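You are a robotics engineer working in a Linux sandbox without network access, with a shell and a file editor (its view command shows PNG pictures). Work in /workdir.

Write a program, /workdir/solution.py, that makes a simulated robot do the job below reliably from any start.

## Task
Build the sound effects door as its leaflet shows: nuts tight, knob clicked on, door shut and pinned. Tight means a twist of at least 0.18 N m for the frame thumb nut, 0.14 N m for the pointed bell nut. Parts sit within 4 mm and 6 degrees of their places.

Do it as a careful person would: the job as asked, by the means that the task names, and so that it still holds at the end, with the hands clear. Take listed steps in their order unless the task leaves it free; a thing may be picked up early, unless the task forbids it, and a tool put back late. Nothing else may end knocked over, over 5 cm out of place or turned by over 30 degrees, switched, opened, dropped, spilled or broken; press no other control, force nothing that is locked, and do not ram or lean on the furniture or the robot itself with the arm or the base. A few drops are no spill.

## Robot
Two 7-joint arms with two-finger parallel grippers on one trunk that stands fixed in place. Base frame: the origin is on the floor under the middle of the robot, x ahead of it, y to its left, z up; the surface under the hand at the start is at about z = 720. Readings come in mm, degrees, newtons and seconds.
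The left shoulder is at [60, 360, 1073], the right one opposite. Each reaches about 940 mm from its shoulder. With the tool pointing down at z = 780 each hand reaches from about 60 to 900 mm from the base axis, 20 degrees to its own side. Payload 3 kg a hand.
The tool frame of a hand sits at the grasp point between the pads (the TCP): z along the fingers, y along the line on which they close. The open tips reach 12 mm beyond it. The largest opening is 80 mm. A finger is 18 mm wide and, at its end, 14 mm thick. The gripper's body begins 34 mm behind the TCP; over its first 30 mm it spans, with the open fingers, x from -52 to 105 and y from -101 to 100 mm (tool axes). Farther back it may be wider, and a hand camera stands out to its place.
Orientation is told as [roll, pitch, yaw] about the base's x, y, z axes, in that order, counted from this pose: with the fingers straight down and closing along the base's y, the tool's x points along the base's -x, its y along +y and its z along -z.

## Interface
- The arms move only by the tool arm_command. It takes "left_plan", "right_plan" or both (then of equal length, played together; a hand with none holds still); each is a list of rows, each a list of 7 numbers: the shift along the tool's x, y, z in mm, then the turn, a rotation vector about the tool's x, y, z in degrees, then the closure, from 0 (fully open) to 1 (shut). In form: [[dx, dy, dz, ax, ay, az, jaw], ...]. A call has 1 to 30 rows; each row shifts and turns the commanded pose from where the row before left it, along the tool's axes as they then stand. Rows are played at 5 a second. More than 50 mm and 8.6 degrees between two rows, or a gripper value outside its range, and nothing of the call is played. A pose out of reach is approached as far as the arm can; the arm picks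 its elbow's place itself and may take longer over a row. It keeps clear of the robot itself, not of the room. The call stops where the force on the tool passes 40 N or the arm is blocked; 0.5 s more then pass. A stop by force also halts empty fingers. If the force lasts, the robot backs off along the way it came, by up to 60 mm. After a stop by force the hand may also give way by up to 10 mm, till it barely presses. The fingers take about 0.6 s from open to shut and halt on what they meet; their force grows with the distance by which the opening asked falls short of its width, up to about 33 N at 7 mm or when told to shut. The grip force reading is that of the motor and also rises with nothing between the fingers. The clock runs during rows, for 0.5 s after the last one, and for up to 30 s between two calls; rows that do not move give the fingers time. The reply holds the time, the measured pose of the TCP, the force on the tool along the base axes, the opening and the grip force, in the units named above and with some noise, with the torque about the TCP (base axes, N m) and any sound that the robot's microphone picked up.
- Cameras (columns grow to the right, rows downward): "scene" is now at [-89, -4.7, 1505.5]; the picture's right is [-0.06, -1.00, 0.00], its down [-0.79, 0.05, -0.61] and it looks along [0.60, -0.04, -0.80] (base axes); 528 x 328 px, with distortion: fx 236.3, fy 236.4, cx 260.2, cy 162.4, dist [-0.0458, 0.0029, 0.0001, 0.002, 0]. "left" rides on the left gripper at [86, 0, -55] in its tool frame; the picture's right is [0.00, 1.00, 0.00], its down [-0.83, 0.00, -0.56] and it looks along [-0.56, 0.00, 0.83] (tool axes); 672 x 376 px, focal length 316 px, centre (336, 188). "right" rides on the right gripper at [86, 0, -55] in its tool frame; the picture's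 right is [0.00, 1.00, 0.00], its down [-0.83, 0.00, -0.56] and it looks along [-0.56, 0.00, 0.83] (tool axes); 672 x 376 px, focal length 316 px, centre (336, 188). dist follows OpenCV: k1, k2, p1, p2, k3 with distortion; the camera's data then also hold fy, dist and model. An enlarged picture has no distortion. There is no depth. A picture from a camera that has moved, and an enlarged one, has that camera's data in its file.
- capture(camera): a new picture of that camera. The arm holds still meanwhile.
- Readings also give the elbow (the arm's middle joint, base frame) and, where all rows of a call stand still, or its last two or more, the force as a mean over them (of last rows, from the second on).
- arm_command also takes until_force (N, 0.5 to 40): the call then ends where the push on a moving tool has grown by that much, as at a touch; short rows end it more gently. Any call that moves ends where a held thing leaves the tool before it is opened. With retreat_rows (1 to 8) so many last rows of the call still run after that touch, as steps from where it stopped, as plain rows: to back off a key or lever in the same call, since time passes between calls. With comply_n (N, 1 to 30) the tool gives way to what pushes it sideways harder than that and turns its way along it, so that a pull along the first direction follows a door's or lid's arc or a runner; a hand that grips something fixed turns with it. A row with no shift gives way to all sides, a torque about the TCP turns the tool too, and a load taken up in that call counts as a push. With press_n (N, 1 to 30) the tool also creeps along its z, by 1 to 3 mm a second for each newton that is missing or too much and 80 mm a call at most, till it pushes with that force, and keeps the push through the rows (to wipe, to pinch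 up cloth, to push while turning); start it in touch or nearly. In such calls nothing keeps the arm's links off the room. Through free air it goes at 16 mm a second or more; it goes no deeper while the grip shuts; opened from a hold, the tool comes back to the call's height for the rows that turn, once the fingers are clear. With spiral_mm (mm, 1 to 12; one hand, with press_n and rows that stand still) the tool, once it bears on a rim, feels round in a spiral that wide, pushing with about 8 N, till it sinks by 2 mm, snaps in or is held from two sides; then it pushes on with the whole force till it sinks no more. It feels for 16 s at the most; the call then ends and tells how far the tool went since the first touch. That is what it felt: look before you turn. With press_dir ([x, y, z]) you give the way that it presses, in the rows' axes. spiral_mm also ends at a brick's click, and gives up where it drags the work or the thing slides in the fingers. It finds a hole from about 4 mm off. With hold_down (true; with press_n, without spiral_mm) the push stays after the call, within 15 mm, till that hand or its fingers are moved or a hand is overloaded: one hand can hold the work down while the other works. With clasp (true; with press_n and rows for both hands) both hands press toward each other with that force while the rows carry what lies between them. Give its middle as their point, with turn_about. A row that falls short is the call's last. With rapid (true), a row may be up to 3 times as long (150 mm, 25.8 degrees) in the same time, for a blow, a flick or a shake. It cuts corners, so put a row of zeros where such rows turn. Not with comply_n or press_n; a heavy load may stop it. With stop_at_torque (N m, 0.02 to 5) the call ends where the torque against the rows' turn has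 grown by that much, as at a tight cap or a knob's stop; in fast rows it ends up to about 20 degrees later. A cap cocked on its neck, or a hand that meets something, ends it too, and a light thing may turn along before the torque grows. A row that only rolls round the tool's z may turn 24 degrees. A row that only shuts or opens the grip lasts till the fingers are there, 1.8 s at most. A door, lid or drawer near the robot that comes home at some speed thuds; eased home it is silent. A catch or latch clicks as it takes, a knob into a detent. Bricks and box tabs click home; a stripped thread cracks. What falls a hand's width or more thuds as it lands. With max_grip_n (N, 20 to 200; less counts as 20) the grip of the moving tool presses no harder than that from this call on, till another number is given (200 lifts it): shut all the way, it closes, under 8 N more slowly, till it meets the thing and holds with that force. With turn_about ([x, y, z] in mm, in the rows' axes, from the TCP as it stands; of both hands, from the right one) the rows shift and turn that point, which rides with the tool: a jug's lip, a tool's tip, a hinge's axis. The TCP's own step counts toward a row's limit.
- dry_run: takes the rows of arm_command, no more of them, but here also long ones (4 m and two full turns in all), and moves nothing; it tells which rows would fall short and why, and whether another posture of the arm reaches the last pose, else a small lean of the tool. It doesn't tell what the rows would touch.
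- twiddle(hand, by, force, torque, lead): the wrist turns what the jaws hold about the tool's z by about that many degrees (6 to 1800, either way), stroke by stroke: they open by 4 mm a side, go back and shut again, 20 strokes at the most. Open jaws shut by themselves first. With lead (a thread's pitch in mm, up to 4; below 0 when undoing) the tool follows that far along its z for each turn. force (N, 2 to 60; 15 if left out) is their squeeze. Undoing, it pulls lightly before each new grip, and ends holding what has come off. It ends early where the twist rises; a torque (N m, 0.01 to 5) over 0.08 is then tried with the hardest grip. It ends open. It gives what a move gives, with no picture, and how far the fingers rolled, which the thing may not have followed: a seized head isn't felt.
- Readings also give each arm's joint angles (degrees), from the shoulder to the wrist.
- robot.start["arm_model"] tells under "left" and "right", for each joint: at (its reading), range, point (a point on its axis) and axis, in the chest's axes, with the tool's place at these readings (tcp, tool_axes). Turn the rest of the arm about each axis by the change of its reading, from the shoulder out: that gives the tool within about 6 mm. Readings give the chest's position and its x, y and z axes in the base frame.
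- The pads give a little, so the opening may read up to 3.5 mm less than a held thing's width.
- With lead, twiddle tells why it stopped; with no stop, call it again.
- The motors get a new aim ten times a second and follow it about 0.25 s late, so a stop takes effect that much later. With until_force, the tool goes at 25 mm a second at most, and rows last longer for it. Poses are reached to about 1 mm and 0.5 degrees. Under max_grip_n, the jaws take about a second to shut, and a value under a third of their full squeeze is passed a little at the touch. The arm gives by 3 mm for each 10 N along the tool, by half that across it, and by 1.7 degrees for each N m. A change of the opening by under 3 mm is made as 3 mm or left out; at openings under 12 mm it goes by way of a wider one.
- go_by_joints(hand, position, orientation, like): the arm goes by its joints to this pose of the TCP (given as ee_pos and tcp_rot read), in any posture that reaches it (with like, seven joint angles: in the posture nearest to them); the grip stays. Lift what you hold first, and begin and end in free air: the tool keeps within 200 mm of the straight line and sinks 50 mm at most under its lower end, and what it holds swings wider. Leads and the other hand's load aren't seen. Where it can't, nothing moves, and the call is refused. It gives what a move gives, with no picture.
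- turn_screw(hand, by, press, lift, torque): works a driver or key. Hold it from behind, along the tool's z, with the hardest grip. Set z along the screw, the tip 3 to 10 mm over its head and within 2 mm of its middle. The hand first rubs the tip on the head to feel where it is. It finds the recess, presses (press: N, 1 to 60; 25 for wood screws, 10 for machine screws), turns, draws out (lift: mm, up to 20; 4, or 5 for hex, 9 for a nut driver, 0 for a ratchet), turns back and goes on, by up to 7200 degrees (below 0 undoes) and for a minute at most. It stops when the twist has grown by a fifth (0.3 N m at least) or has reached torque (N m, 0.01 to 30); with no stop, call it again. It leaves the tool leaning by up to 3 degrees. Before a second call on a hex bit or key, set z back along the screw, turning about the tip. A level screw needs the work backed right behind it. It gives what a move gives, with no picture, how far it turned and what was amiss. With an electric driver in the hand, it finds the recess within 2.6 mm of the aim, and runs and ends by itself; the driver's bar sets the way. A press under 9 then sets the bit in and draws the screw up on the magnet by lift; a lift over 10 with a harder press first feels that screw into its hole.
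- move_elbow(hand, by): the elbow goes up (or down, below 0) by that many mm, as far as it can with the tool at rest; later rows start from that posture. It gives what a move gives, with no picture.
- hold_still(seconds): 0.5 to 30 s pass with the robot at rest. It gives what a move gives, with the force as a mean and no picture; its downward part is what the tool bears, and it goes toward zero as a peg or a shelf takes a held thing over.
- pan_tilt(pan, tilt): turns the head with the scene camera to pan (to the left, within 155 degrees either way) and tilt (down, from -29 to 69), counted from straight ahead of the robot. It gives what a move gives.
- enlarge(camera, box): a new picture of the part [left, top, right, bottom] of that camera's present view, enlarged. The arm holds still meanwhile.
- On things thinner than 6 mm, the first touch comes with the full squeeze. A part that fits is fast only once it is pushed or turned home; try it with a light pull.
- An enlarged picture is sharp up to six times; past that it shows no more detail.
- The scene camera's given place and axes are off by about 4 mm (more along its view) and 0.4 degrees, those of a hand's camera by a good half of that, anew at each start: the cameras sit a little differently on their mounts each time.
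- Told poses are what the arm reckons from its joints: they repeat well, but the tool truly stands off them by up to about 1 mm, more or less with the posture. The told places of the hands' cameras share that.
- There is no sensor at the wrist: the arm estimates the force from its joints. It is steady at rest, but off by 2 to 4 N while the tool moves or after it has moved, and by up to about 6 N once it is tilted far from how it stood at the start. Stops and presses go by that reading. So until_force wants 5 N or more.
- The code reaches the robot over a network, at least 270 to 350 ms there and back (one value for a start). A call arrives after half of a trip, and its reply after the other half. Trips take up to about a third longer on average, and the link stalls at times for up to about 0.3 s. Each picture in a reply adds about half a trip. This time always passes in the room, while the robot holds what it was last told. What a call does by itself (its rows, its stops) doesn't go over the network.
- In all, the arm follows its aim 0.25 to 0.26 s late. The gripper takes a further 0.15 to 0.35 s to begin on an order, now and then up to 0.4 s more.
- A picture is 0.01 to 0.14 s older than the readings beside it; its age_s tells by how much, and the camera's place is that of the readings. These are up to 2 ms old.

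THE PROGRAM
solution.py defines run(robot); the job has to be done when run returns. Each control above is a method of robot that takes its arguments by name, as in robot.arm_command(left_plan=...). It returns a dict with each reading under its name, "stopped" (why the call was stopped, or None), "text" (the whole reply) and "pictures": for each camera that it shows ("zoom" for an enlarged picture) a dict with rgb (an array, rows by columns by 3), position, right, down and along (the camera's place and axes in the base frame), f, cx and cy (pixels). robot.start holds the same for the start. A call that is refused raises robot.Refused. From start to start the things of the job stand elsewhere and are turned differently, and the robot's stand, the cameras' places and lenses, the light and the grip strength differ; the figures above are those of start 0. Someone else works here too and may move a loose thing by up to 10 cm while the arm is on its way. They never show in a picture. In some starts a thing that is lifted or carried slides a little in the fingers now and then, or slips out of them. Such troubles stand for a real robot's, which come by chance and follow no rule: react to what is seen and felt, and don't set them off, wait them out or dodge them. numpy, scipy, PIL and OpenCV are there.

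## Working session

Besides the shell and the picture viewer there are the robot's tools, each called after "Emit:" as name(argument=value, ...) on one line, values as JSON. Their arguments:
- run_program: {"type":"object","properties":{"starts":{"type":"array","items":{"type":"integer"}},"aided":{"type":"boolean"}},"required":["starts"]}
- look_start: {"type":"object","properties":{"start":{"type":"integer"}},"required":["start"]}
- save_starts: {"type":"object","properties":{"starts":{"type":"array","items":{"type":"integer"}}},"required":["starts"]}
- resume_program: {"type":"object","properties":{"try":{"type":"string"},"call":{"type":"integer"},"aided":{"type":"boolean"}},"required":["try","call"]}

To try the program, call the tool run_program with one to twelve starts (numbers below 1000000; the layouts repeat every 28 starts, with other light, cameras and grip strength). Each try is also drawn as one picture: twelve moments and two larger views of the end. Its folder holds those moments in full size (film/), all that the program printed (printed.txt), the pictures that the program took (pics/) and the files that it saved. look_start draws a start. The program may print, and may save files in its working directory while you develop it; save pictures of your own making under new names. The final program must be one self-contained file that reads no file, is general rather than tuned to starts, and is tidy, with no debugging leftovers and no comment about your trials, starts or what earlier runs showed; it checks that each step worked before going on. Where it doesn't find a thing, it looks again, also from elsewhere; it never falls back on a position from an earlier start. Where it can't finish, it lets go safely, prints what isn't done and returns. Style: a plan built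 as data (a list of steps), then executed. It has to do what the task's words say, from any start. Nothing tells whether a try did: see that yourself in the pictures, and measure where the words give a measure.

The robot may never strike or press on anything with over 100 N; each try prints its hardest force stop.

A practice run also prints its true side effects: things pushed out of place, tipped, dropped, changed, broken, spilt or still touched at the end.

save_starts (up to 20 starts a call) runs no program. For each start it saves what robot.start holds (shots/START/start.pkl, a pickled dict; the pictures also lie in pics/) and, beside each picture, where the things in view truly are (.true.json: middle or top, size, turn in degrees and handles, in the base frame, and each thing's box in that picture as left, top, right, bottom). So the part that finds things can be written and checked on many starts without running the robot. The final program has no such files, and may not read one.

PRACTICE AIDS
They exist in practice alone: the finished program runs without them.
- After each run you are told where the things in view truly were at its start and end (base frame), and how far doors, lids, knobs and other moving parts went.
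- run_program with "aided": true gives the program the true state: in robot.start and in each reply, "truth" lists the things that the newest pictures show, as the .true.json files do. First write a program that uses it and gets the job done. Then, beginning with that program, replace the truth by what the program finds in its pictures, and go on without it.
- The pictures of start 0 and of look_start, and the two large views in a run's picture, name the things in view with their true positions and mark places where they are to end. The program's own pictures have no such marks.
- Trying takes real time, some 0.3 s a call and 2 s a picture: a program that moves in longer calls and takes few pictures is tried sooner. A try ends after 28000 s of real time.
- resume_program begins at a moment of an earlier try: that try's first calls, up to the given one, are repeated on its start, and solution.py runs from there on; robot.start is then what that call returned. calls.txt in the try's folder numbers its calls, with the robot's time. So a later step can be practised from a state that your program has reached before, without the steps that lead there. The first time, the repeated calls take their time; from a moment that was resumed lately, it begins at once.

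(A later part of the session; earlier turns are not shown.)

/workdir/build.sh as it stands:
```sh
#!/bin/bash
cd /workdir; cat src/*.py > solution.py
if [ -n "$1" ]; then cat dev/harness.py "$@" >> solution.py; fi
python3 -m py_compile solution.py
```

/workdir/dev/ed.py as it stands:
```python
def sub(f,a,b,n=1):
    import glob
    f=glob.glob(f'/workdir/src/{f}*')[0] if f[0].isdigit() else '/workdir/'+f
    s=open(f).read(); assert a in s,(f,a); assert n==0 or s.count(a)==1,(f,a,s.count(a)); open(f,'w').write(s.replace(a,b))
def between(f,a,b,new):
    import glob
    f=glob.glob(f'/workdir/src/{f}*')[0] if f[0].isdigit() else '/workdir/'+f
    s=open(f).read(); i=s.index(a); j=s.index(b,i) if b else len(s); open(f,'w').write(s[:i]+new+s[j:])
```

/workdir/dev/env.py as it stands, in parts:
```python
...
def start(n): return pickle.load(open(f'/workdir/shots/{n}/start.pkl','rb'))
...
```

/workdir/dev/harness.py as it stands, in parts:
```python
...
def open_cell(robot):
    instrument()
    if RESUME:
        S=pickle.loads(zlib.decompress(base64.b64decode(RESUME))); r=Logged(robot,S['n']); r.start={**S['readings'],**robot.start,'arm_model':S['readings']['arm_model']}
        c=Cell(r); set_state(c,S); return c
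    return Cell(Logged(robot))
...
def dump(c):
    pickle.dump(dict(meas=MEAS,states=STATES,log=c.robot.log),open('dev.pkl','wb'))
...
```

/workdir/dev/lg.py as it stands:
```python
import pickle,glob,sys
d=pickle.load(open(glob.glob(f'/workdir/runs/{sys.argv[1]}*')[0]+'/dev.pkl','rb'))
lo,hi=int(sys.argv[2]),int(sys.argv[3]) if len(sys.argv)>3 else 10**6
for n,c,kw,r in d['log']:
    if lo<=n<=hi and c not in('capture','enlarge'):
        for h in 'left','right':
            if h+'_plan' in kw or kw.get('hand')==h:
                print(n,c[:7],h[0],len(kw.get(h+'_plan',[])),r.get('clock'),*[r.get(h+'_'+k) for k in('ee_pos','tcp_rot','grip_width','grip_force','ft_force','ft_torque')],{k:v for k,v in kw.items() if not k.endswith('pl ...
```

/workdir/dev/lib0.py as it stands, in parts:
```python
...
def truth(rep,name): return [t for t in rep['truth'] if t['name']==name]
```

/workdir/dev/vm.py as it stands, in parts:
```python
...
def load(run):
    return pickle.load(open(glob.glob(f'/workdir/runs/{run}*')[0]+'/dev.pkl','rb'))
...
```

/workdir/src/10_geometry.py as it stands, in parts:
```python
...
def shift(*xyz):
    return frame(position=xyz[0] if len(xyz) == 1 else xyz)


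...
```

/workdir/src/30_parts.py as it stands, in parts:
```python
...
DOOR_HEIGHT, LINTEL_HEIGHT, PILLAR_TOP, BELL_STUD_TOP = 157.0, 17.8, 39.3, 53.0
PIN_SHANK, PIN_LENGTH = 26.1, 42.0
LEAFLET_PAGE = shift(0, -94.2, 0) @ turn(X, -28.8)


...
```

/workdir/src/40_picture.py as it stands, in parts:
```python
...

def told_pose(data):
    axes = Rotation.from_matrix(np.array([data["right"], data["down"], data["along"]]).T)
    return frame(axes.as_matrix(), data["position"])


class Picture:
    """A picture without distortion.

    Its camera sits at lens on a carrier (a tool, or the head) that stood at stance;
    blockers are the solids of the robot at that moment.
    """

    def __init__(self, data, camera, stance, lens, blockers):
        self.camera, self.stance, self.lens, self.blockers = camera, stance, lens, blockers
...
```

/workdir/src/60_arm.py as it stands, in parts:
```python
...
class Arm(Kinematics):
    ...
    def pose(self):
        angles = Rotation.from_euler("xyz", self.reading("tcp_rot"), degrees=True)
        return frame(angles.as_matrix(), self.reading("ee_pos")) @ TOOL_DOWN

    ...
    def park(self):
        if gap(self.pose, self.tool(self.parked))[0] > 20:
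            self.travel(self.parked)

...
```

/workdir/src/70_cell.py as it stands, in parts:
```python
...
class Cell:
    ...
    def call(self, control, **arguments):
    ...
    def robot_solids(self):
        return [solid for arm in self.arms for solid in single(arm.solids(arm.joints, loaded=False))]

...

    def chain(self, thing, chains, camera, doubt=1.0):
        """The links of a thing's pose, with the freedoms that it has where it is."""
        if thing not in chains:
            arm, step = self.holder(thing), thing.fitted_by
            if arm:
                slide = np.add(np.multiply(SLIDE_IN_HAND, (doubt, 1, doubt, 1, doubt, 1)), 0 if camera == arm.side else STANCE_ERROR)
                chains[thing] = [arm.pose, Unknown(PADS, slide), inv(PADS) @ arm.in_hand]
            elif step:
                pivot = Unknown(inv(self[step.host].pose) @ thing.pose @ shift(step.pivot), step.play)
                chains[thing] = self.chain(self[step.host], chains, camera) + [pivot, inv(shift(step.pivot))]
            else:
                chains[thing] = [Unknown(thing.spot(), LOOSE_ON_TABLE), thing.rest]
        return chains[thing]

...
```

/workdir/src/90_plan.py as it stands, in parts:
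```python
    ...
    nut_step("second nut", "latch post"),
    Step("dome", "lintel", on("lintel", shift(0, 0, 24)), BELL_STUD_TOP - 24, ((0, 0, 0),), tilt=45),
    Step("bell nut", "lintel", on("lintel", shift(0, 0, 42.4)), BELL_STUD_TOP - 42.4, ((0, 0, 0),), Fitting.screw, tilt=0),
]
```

View /workdir/runs/022_start13/film.png

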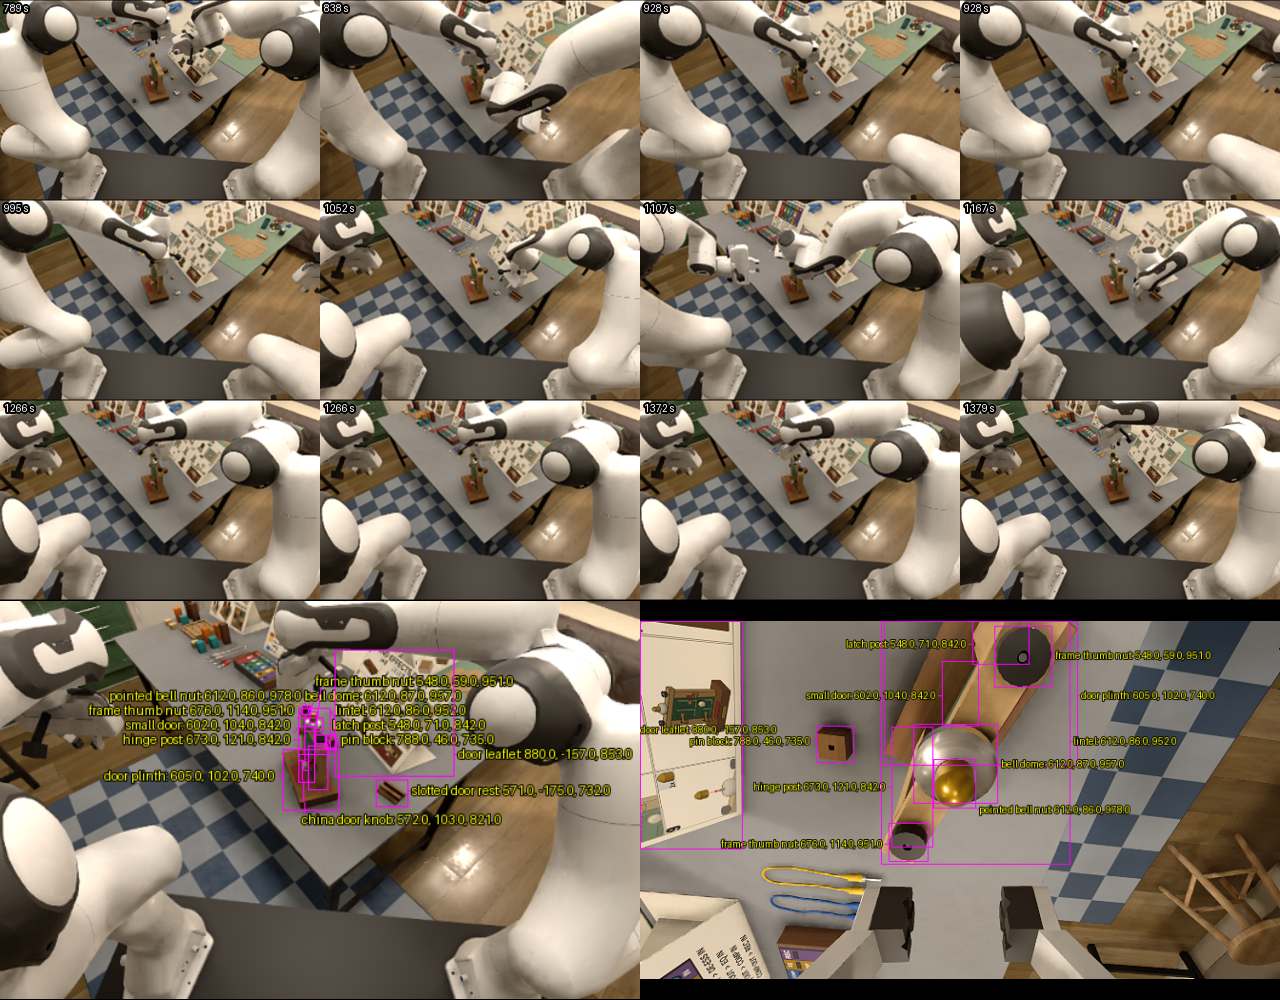

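```bash
cd /workdir && head -12 runs/022_start13/printed.txt; ls runs/022_start13 runs/022_start13/film; python3 dev/lg.py 022 426 440
```

```text
== dome call 348 t=1038 cpu=1
  fetch dome r35 0.5
  [353] m0 r2 dome 0.77 
  [359] m1 r2 dome* 0.79 
  [365] m2 r2 dome* 0.90 | plinth 0.99 [0.0 1.4 0.1 0.0 0.0 0.2] | hinge post 0.86 | latch post 0.89 | door 0.80 | lintel 0.88 | knob 0.82 | pin 0.97 | first nut 0.94 | second nut 0.88 
  [374] m3 r6 dome* 0.92 | plinth 0.97 | hinge post 0.91 | latch post 0.93 | door 0.88 | lintel 0.91 | knob 0.93 | pin 0.96 | first nut 0.93 | second nut 0.92 
  miss [-0.3 -0.0 32.8]
  height -0.8193554439013724
  [382] m4 r4 dome 0.92 [-1.4 0.1 -1.1 0.3 0.2 0.0] | plinth 0.98 [-0.6 0.7 0.1 -0.1 0.0 -0.0] | hinge post 0.77 | latch post 0.90 | door 0.89 | lintel 0.95 | knob 0.84 | pin 0.94 | first nut 0.93 | second nut 0.94 
  seat error [ -0.7  -0.2  -0.9   0.3  -0.1 -30. ] truth ([612.0, 89.0, 957.0], 139.0, 0, [948.0, 967.0])
== bell nut call 383 t=1118 cpu=7
  fetch bell nut r20 0.9
runs/022_start13:
calls.txt
dev.pkl
film
film.png
pics
printed.txt
solution.py

runs/022_start13/film:
00_789s.png
01_838s.png
02_928s.png
03_928s.png
04_995s.png
05_1052s.png
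06_1107s.png
07_1167s.png
08_1266s.png
09_1266s.png
10_1372s.png
11_1379s.png
426 arm_com r 6 1198.9 [611.4, 87.9, 987.3] [-0.6, -0.5, 54.3] 21.4 32.7 [0.0, 1.3, 1.2] [-0.14, 0.02, 0.04] {'until_force': 6}
427 arm_com l 22 1204.2 [329.5, 519.7, 1099.7] [-0.1, 0.1, -0.1] 33.9 0.0 [2.5, 1.0, -1.4] [-0.2, 0.35, 0.07] 
428 twiddle r 0 1265.5 [611.8, 86.9, 986.6] [0.0, -0.9, -55.8] 34.3 0.1 [0.6, 1.9, 1.2] [-0.24, 0.25, -0.04] {'by': 1080, 'torque': 0.2, 'lead': 1.0}
431 twiddle r 0 1327.2 [612.0, 86.8, 985.5] [-0.7, -0.7, -66.3] 34.3 0.1 [1.1, 1.3, 1.4] [-0.05, 0.32, 0.02] {'by': 1080, 'torque': 0.2, 'lead': 1.0}
434 twiddle r 0 1372.2 [612.0, 87.1, 985.7] [-0.1, 1.1, 52.9] 33.9 0.0 [-0.3, 0.4, 0.7] [0.1, 0.16, -0.1] {'by': 1080, 'torque': 0.2, 'lead': 1.0}
437 arm_com r 2 1374.5 [612.0, 87.1, 985.7] [-0.1, 1.1, 52.9] 30.0 0.1 [-0.3, 0.3, 0.8] [0.12, 0.16, -0.11] 
438 arm_com r 8 1376.9 [612.7, 88.8, 1060.4] [-0.1, 1.1, 52.9] 30.0 0.0 [0.1, 1.3, 0.3] [0.16, 0.02, -0.16] 
```

```bash
cd /workdir && ls runs; ls runs/001*/pics | head -40; cat runs/001*/solution.py | head -60; for f in $(ls runs/001*/pics/*.json | head -6); do echo $f; cat $f | tr -d ' \n' | cut -c1-600; echo; done; cat pk.py
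```

```text
003_start0
004_start0
005_start0
006_start0
007_start0
008_start0
009_start13
010_start13
011_start13
012_start13
013_start13
014_start13
015_start13
016_start13
017_start13
018_start13
019_start13
020_start13
021_start13
022_start13
import sys,pickle,cv2,numpy as np
def sheet(D,keys,out='v/a.png',cols=2,flip=True,scale=1):
    I=[]
    for k in keys:
        im=D[k]['rgb'][:,:,::-1]
        if flip: im=im[::-1,::-1]
        im=im.copy()
        if scale!=1: im=cv2.resize(im,None,fx=scale,fy=scale,interpolation=cv2.INTER_CUBIC if scale>1 else cv2.INTER_AREA)
        cv2.putText(im,str(k),(3,14),0,.5,(0,0,255),1); I.append(im)
    H=max(i.shape[0] for i in I);W=max(i.shape[1] for i in I)
    I=[cv2.copyMakeBorder(i,0,H-i.shape[0],0,W-i.shape[1],0) for i in I]
    while len(I)%cols: I.append(I[0]*0)
    cv2.imwrite(out,np.vstack([np.hstack(I[i:i+cols]) for i in range(0,len(I),cols)]))
if __name__=='__main__':
    D=pickle.load(open(sys.argv[1],'rb'))
    sheet(D,[k for k in D if any(k.startswith(p) for p in sys.argv[3:])],sys.argv[2])ls: cannot access 'runs/001*/pics': No such file or directory
cat: 'runs/001*/solution.py': No such file or directory
ls: cannot access 'runs/001*/pics/*.json': No such file or directory
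```

```bash
cd /workdir && ls runs/003*/pics | head -30; cat runs/003*/solution.py | head -40; for f in $(ls runs/003*/pics/*scene*.json runs/003*/pics/*zoom*.json | head -3); do echo $f; cat $f | tr -d ' \n' | cut -c1-700; echo; done; python3 - <<'EOF'
import pickle
for s in range(28):
    d=pickle.load(open(f'/workdir/shots/{s}/start.pkl','rb')); p=d['pictures']['scene']
    print(s,d['head pan, tilt'],d['left_ee_pos'],d['right_ee_pos'],d['left_tcp_rot'],p['position'],round(p['f']),p['rgb'].shape)
print({k:v for k,v in p.items() if k!='rgb'})
EOF
```

```text
000_left.json
000_left.png
000_right.json
000_right.png
000_scene.json
000_scene.png
005_scene.json
005_scene.png
006_zoom.json
006_zoom.png
007_zoom.json
007_zoom.png
008_zoom.json
008_zoom.png
009_zoom.json
009_zoom.png
010_zoom.json
010_zoom.png
import numpy as np, cv2, pickle, time
from scipy.spatial.transform import Rotation as Rot
R0=np.diag([-1.,1,-1])
def rpy2R(rpy): return Rot.from_euler('xyz',rpy,degrees=True).as_matrix()@R0
def R2rpy(R): return Rot.from_matrix(R@R0.T).as_euler('xyz',degrees=True)
class Bot:
    def __init__(s,robot):
        s.r=robot; s.last=robot.start; s.jaw={'left':0.,'right':0.}
    def up(s,rep):
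        if 'left_ee_pos' in rep: s.last=rep
        return rep
    def pose(s,h): return np.array(s.last[h+'_ee_pos'],float), rpy2R(s.last[h+'_tcp_rot'])
    def rows(s,h,p,R,step=45,astep=8,p0=None,Rs=None):
        if p0 is None: p0,Rs=s.pose(h)
        rv=Rot.from_matrix(Rs.T@R).as_rotvec()
        n=int(max(1,np.ceil(np.linalg.norm(p-p0)/step),np.ceil(np.degrees(np.linalg.norm(rv))/astep)))
        out=[];Rc=Rs
        for i in range(n):
            out.append([*(Rc.T@(p-p0)/n),*np.degrees(rv/n),s.jaw[h]])
            Rc=Rc@Rot.from_rotvec(rv/n).as_matrix()
        return [[float(x) for x in r] for r in out]
    def move(s,h,p,R=None,step=45,astep=8,**kw):
        if R is None: R=s.pose(h)[1]
        rows=s.rows(h,np.array(p,float),R,step,astep)
        for i in range(0,len(rows),30):
            rep=s.up(s.r.arm_command(**{h+'_plan':rows[i:i+30]},**kw))
            if rep['stopped']: print('stopped',rep['stopped']);break
        return rep
def run(robot):
    b=Bot(robot)
    print([x for x in dir(robot) if not x.startswith('_')])
    print(robot.start.get('truth'))
    r=b.move('left',[400,500,1100],rpy2R([0,0,0]))
    print(r['text'], r.keys(), r['pictures'].keys())
    r=b.move('right',[400,-500,1100],rpy2R([0,0,0]))
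    r=robot.pan_tilt(pan=-15,tilt=35)
    print(r['text'], r['pictures'].keys())
    r=robot.capture(camera='scene')
    print(r['text'], r.keys())
    p=r['pictures']['scene']
runs/003_start0/pics/000_scene.json
{"position":[-89.0,-4.7,1505.5],"right":[-0.0619,-0.9981,0.0],"down":[-0.7943,0.0492,-0.6055],"along":[0.6043,-0.0375,-0.7959],"f":236.3,"cx":260.2,"cy":162.4,"fy":236.4,"dist":[-0.0458,0.0029,0.0001,0.002,0],"model":"radial","age_s":0.086}

runs/003_start0/pics/005_scene.json
{"position":[-78.0,-23.1,1531.0],"right":[-0.2589,-0.9659,0.0],"down":[-0.5554,0.1489,-0.8182],"along":[0.7903,-0.2118,-0.575],"f":236.3,"cx":260.2,"cy":162.4,"fy":236.4,"dist":[-0.0458,0.0029,0.0001,0.002,0],"model":"radial","age_s":0.098}

runs/003_start0/pics/006_zoom.json
{"position":[-78.0,-23.1,1531.0],"right":[-0.2589,-0.9659,0.0],"down":[-0.5554,0.1489,-0.8182],"along":[0.7903,-0.2118,-0.575],"f":700.2,"cx":263.5,"cy":142.8,"age_s":0.082}

0 [-3.5, 52.7] [598.4, 248.9, 973.7] [574.9, -292.3, 1025.1] [0.0, 0.1, 0.1] [ -89.    -4.7 1505.5] 236 (328, 528, 3)
1 [12.7, 50.1] [394.2, 440.7, 998.8] [485.7, -1.4, 992.5] [0.0, 0.0, 0.0] [ -88.2   17.1 1509. ] 227 (328, 528, 3)
2 [5.9, 48.6] [528.4, 409.8, 1052.1] [482.8, -45.7, 979.0] [0.0, 0.0, 0.0] [ -85.4    8.1 1511.1] 224 (328, 528, 3)
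3 [6.0, 50.6] [425.8, 304.5, 983.8] [529.1, -120.4, 1034.7] [0.0, 0.0, 0.0] [ -87.3    8.1 1508.3] 244 (328, 528, 3)
4 [13.9, 49.4] [483.7, 405.8, 1050.9] [482.4, -53.8, 985.4] [0.0, 0.0, 0.0] [ -87.9   18.8 1510. ] 272 (328, 528, 3)
5 [7.8, 52.6] [550.1, 373.0, 1067.8] [606.6, -185.5, 1068.4] [0.0, 0.0, 0.1] [ -89.4   10.2 1505.7] 262 (328, 528, 3)
6 [-1.0, 51.4] [519.7, 334.0, 1067.9] [572.3, -158.8, 998.6] [-0.1, 0.1, 0.1] [-8.7500e+01 -1.3000e+00  1.5073e+03] 234 (328, 528, 3)
7 [-0.3, 50.4] [649.3, 245.5, 1048.1] [575.8, -234.5, 1025.8] [0.0, 0.0, 0.1] [-8.6500e+01 -4.0000e-01  1.5087e+03] 248 (328, 528, 3)
8 [-23.3, 48.1] [484.0, -37.6, 1022.1] [391.6, -375.5, 1080.0] [0.0, 0.0, 0.0] [ -91.   -31.5 1511.7] 262 (328, 528, 3)
9 [2.1, 50.7] [454.7, 268.7, 999.0] [648.9, -178.7, 1047.8] [0.0, 0.1, -0.1] [ -86.9    2.8 1508.2] 224 (328, 528, 3)
10 [-9.8, 52.6] [558.9, 248.1, 1028.0] [543.6, -204.4, 1015.2] [0.0, -0.1, -0.1] [ -89.8  -12.9 1505.8] 257 (328, 528, 3)
11 [11.1, 50.9] [345.8, 444.2, 1046.7] [483.9, 34.8, 1068.4] [-0.2, 0.1, 0.0] [ -88.5   14.8 1507.9] 259 (328, 528, 3)
12 [2.6, 49.5] [512.5, 234.8, 1049.1] [500.7, -204.5, 1036.1] [0.0, -0.1, 0.1] [ -85.9    3.4 1509.8] 260 (328, 528, 3)
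13 [5.9, 51.6] [549.6, 285.2, 988.5] [506.1, -167.4, 1038.3] [0.0, 0.0, 0.0] [ -88.2    7.7 1507. ] 253 (328, 528, 3)
14 [9.8, 51.0] [426.4, 315.3, 1045.4] [633.0, -223.5, 1052.3] [0.0, 0.0, 0.1] [ -88.2   13.  1507.9] 236 (328, 528, 3)
15 [-0.2, 49.4] [476.8, 225.4, 1065.5] [621.3, -183.4, 990.7] [0.1, -0.2, 0.1] [-8.57e+01 -3.00e-01  1.51e+03] 290 (328, 528, 3)
16 [5.4, 50.9] [409.1, 371.7, 1042.5] [668.1, -21.3, 1046.8] [0.0, 0.0, 0.0] [ -87.4    7.3 1508. ] 231 (328, 528, 3)
17 [-0.6, 51.7] [534.8, 317.6, 1040.5] [530.0, -145.1, 1058.4] [-0.3, -0.1, 0.1] [-8.7800e+01 -8.0000e-01  1.5069e+03] 290 (328, 528, 3)
18 [5.7, 50.3] [446.9, 372.9, 1010.8] [479.2, -76.8, 1029.9] [0.0, 0.0, 0.1] [ -86.9    7.7 1508.7] 238 (328, 528, 3)
19 [-1.6, 50.9] [483.6, 267.2, 979.9] [539.5, -201.8, 1034.2] [0.0, 0.0, 0.0] [ -87.1   -2.1 1508. ] 261 (328, 528, 3)
20 [-7.6, 50.7] [519.4, 183.4, 986.4] [567.8, -335.9, 996.1] [0.0, 0.0, 0.0] [ -87.6  -10.2 1508.2] 268 (328, 528, 3)
21 [11.5, 51.1] [436.2, 480.7, 1034.5] [484.9, -6.8, 1028.6] [0.0, 0.0, 0.1] [ -88.7   15.3 1507.8] 285 (328, 528, 3)
22 [3.0, 50.7] [628.2, 251.4, 1015.0] [510.8, -215.7, 1074.3] [0.0, 0.0, 0.1] [ -86.9    4.1 1508.2] 262 (328, 528, 3)
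23 [4.9, 52.9] [479.3, 248.6, 1057.3] [607.3, -272.8, 1055.1] [0.0, -0.1, 0.0] [ -89.3    6.4 1505.3] 238 (328, 528, 3)
24 [5.6, 51.3] [445.9, 502.7, 972.3] [482.5, -45.1, 997.1] [0.0, 0.0, 0.0] [ -87.8    7.4 1507.4] 283 (328, 528, 3)
25 [7.7, 52.0] [492.0, 271.7, 1012.0] [606.0, -127.8, 985.7] [0.0, 0.0, 0.0] [ -88.8   10.2 1506.5] 271 (328, 528, 3)
26 [-4.6, 50.9] [518.6, 204.8, 974.4] [488.5, -337.8, 1025.8] [0.0, 0.0, 0.0] [ -87.3   -6.1 1508. ] 238 (328, 528, 3)
27 [0.7, 49.2] [488.0, 291.2, 1018.9] [554.3, -114.7, 976.5] [0.0, 0.0, 0.0] [-8.5500e+01  1.0000e+00  1.5103e+03] 266 (328, 528, 3)
{'position': array([-8.5500e+01,  1.0000e+00,  1.5103e+03]), 'right': array([ 0.012 , -0.9999,  0.    ]), 'down': array([-0.7565, -0.0091, -0.6539]), 'along': array([ 0.6539,  0.0079, -0.7566]), 'f': 266.1, 'cx': 260.2, 'cy': 162.4, 'fy': 266.2, 'dist': array([-0.0458,  0.0029,  0.0001,  0.002 ,  0.    ]), 'model': 'radial', 'age_s': 0.051}
```

```bash
cd /workdir && python3 - <<'EOF'
exec(open('/workdir/dev/ed.py').read())
sub('90','shift(0, 0, 24)), BELL_STUD_TOP - 24,','shift(0, 0, DOME_SEAT)), BELL_STUD_TOP - DOME_SEAT,')
sub('90','shift(0, 0, 42.4)), BELL_STUD_TOP - 42.4,','shift(0, 0, DOME_SEAT + DOME_HEIGHT)), BELL_STUD_TOP - DOME_SEAT - DOME_HEIGHT,')
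sub('30','PIN_SHANK, PIN_LENGTH = 26.1, 42.0\n','PIN_SHANK, PIN_LENGTH = 26.1, 42.0\nDOME_SEAT, DOME_HEIGHT = 23.0, 18.4\n')
sub('70','''    def chain(self, thing''','''    def overview(self):
        """One sharp picture of all the table within reach, pieced together from enlargements of the scene."""
        for arm in sorted(self.arms, key=lambda arm: -abs(arm.pose[1, 3])):
            arm.park()
        self.call("pan_tilt", pan=0, tilt=48)
        scene, f, centre = self.robot.start["pictures"]["scene"], 1000.0, np.array([750.0, 280.0])
        rgb, half = np.zeros((610, 1500, 3), np.uint8), np.array(scene["rgb"].shape[1::-1]) / 2 * scene["f"] / f
        for sight in map(np.array, itertools.product((-0.49, 0, 0.49), (-0.12, 0.17))):
            middle = sight * (1 + scene["dist"][0] * (sight @ sight)) * scene["f"] + (scene["cx"], scene["cy"])
            tile = self.call("enlarge", camera="scene", box=np.r_[middle - half, middle + half].tolist())["pictures"]["zoom"]
            offset = centre - 0.5 - np.array([tile["cx"] - 0.5, tile["cy"] - 0.5]) * f / tile["f"]
            cv2.warpAffine(tile["rgb"], np.c_[np.eye(2) * f / tile["f"], offset], rgb.shape[1::-1], rgb,
                           cv2.INTER_CUBIC, cv2.BORDER_TRANSPARENT)
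        data = {"rgb": rgb, "f": f, "cx": centre[0], "cy": centre[1]}
        return Picture(data, "scene", told_pose(tile), np.eye(4), self.robot_solids())

    def chain(self, thing''')
EOF
cat > dev/s1.py <<'EOF'
def run(robot):
    c=open_cell(robot)
    p=c.overview()
    pickle.dump({k:v for k,v in p.__dict__.items()},open('over.pkl','wb'))
    cv2.imwrite('over.png',p.rgb[:,:,::-1])
EOF
./build.sh dev/s1.py
```

```text
(no output)
```

Emit:
run_program(starts=[13], aided=true)

```text
start 13: the program ran to its end; ended at 13 s after 9 calls; force stops 0; side effects: none; picture: runs/023_start13/film.png
truly, at the start (base frame, mm): door plinth middle [605.0, 102.0, 740.0], turned -156.0 degrees; hinge post middle [698.0, 257.0, 741.0], turned -133.0 degrees; latch post middle [385.0, -38.0, 745.0], turned -137.0 degrees; small door middle [561.0, -169.0, 806.0], turned -131.0 degrees; lintel middle [464.0, -19.0, 746.0], turned -49.0 degrees; bell dome middle [851.0, 95.0, 729.0], turned -31.0 degrees; locking pin middle [808.0, 289.0, 727.0], turned 5.0 degrees; china door knob middle [684.0, -56.0, 733.0], turned -3.0 degrees; frame thumb nut middle [414.0, 120.0, 727.0], turned 23.0 degrees; frame thumb nut middle [494.0, 219.0, 727.0], turned 130.0 degrees; pointed bell nut middle [723.0, -14.0, 731.0], turned 11.0 degrees; slotted door rest middle [571.0, -175.0, 732.0], turned -131.0 degrees; pin block middle [788.0, 46.0, 735.0], turned -135.0 degrees; door leaflet middle [880.0, -157.0, 853.0], turned -148.0 degrees
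truly, at the end (base frame, mm): door plinth middle [605.0, 102.0, 740.0], turned -156.0 degrees; hinge post middle [698.0, 257.0, 741.0], turned -133.0 degrees; latch post middle [385.0, -38.0, 745.0], turned -137.0 degrees; small door middle [561.0, -169.0, 806.0], turned -131.0 degrees; lintel middle [464.0, -19.0, 746.0], turned -49.0 degrees; bell dome middle [851.0, 95.0, 729.0], turned -31.0 degrees; locking pin middle [808.0, 289.0, 727.0], turned 5.0 degrees; china door knob middle [684.0, -56.0, 733.0], turned -3.0 degrees; frame thumb nut middle [414.0, 120.0, 727.0], turned 23.0 degrees; frame thumb nut middle [494.0, 219.0, 727.0], turned 130.0 degrees; pointed bell nut middle [723.0, -14.0, 731.0], turned 11.0 degrees
```

View /workdir/runs/023_start13/over.png

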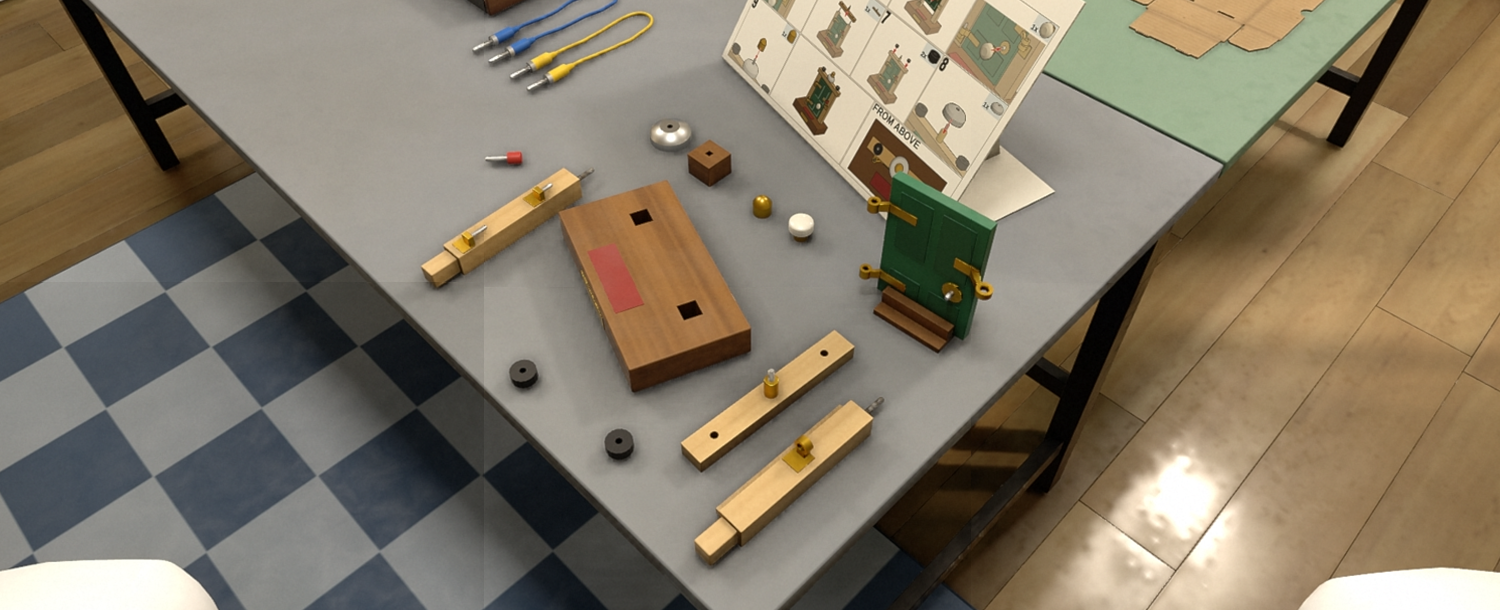

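```bash
cd /workdir; cat runs/023_start13/printed.txt; for f in runs/023*/pics/*zoom*.json; do cat $f | tr -d ' \n' | cut -c1-700; echo; done
```

```text
{"position":[-84.4,0.0,1511.8],"right":[0.0001,-1.0,0.0],"down":[-0.7442,-0.0001,-0.6679],"along":[0.6679,0.0001,-0.7442],"f":951.9,"cx":738.5,"cy":280.8,"age_s":0.04}

{"position":[-84.4,0.0,1511.8],"right":[0.0001,-1.0,0.0],"down":[-0.7442,-0.0001,-0.6679],"along":[0.6679,0.0001,-0.7442],"f":950.2,"cx":737.7,"cy":-1.0,"age_s":0.038}

{"position":[-84.4,0.0,1511.8],"right":[0.0001,-1.0,0.0],"down":[-0.7442,-0.0001,-0.6679],"along":[0.6679,0.0001,-0.7442],"f":993.8,"cx":264.4,"cy":284.6,"age_s":0.026}

{"position":[-84.4,0.0,1511.8],"right":[0.0001,-1.0,0.0],"down":[-0.7442,-0.0001,-0.6679],"along":[0.6679,0.0001,-0.7442],"f":991.9,"cx":264.6,"cy":-6.0,"age_s":0.023}

{"position":[-84.4,0.0,1511.8],"right":[0.0001,-1.0,0.0],"down":[-0.7442,-0.0001,-0.6679],"along":[0.6679,0.0001,-0.7442],"f":965.3,"cx":-212.9,"cy":281.8,"age_s":0.041}

{"position":[-84.4,0.0,1511.8],"right":[0.0001,-1.0,0.0],"down":[-0.7442,-0.0001,-0.6679],"along":[0.6679,0.0001,-0.7442],"f":963.4,"cx":-212.2,"cy":-2.1,"age_s":0.025}
```

```bash
cd /workdir && python3 - <<'EOF'
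exec(open('/workdir/dev/ed.py').read())
between('70','''        scene, f, centre = self.robot''','''    def chain(self, thing''','''        scene, tiles = self.robot.start["pictures"]["scene"], []
        half = np.array(scene["rgb"].shape[1::-1]) / 2 * scene["f"] / OVERVIEW_FOCUS
        for sight in map(np.array, itertools.product((0, -0.49, 0.49), (-0.12, 0.17, -0.41))):
            middle = sight * (1 + scene["dist"][0] * (sight @ sight)) * scene["f"] + (scene["cx"], scene["cy"])
            reply = self.call("enlarge", camera="scene", box=np.r_[middle - half, middle + half].tolist())
            tiles.append(reply["pictures"]["zoom"])
        return Picture(stitched(tiles), "scene", told_pose(tiles[0]), np.eye(4), self.robot_solids())

''')
sub('40','''class Picture:''','''def stitched(tiles):
    """The data of one picture that is pieced together from overlapping enlargements, each with its own exposure."""
    whole, centre = np.zeros((900, 1500, 3), np.float32), np.array([750, 570])
    for tile in tiles:
        scale = OVERVIEW_FOCUS / tile["f"]
        warp = np.c_[np.eye(2) * scale, centre - 0.5 - np.array([tile["cx"] - 0.5, tile["cy"] - 0.5]) * scale]
        piece = cv2.warpAffine(tile["rgb"] + np.float32(0.1), warp, (1500, 900), flags=cv2.INTER_CUBIC)
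        inside = cv2.erode(np.uint8(piece[..., 1] > 0), np.ones((7, 7))) > 0
        shared = inside & (whole[..., 1] > 0)
        gain = np.median(whole[shared] / np.maximum(piece[shared], 1)) if shared.any() else 1
        whole[inside & ~shared] = piece[inside & ~shared] * gain
    return {"rgb": np.clip(whole, 0, 255), "f": OVERVIEW_FOCUS, "cx": centre[0], "cy": centre[1]}


class Picture:''')
sub('40','''def told_pose''','''OVERVIEW_FOCUS = 1000.0


def told_pose''')
sub('40','pictures\n\n\nOVER','pictures\n\nOVER')
EOF
cat > dev/s1.py <<'EOF'
def run(robot):
    c=open_cell(robot)
    p=c.overview(); p.rgb=p.rgb.round().astype(np.uint8)
    T=[t for k,t in c.robot.truth.items() if k!='frame thumb nut']+c.robot.nuts
    pickle.dump(dict(pic=p.__dict__,truth=T,start=robot.start),open('over.pkl','wb'))
    cv2.imwrite('over.png',p.rgb[:,:,::-1])
EOF
./build.sh dev/s1.py
```

```text
(no output)
```

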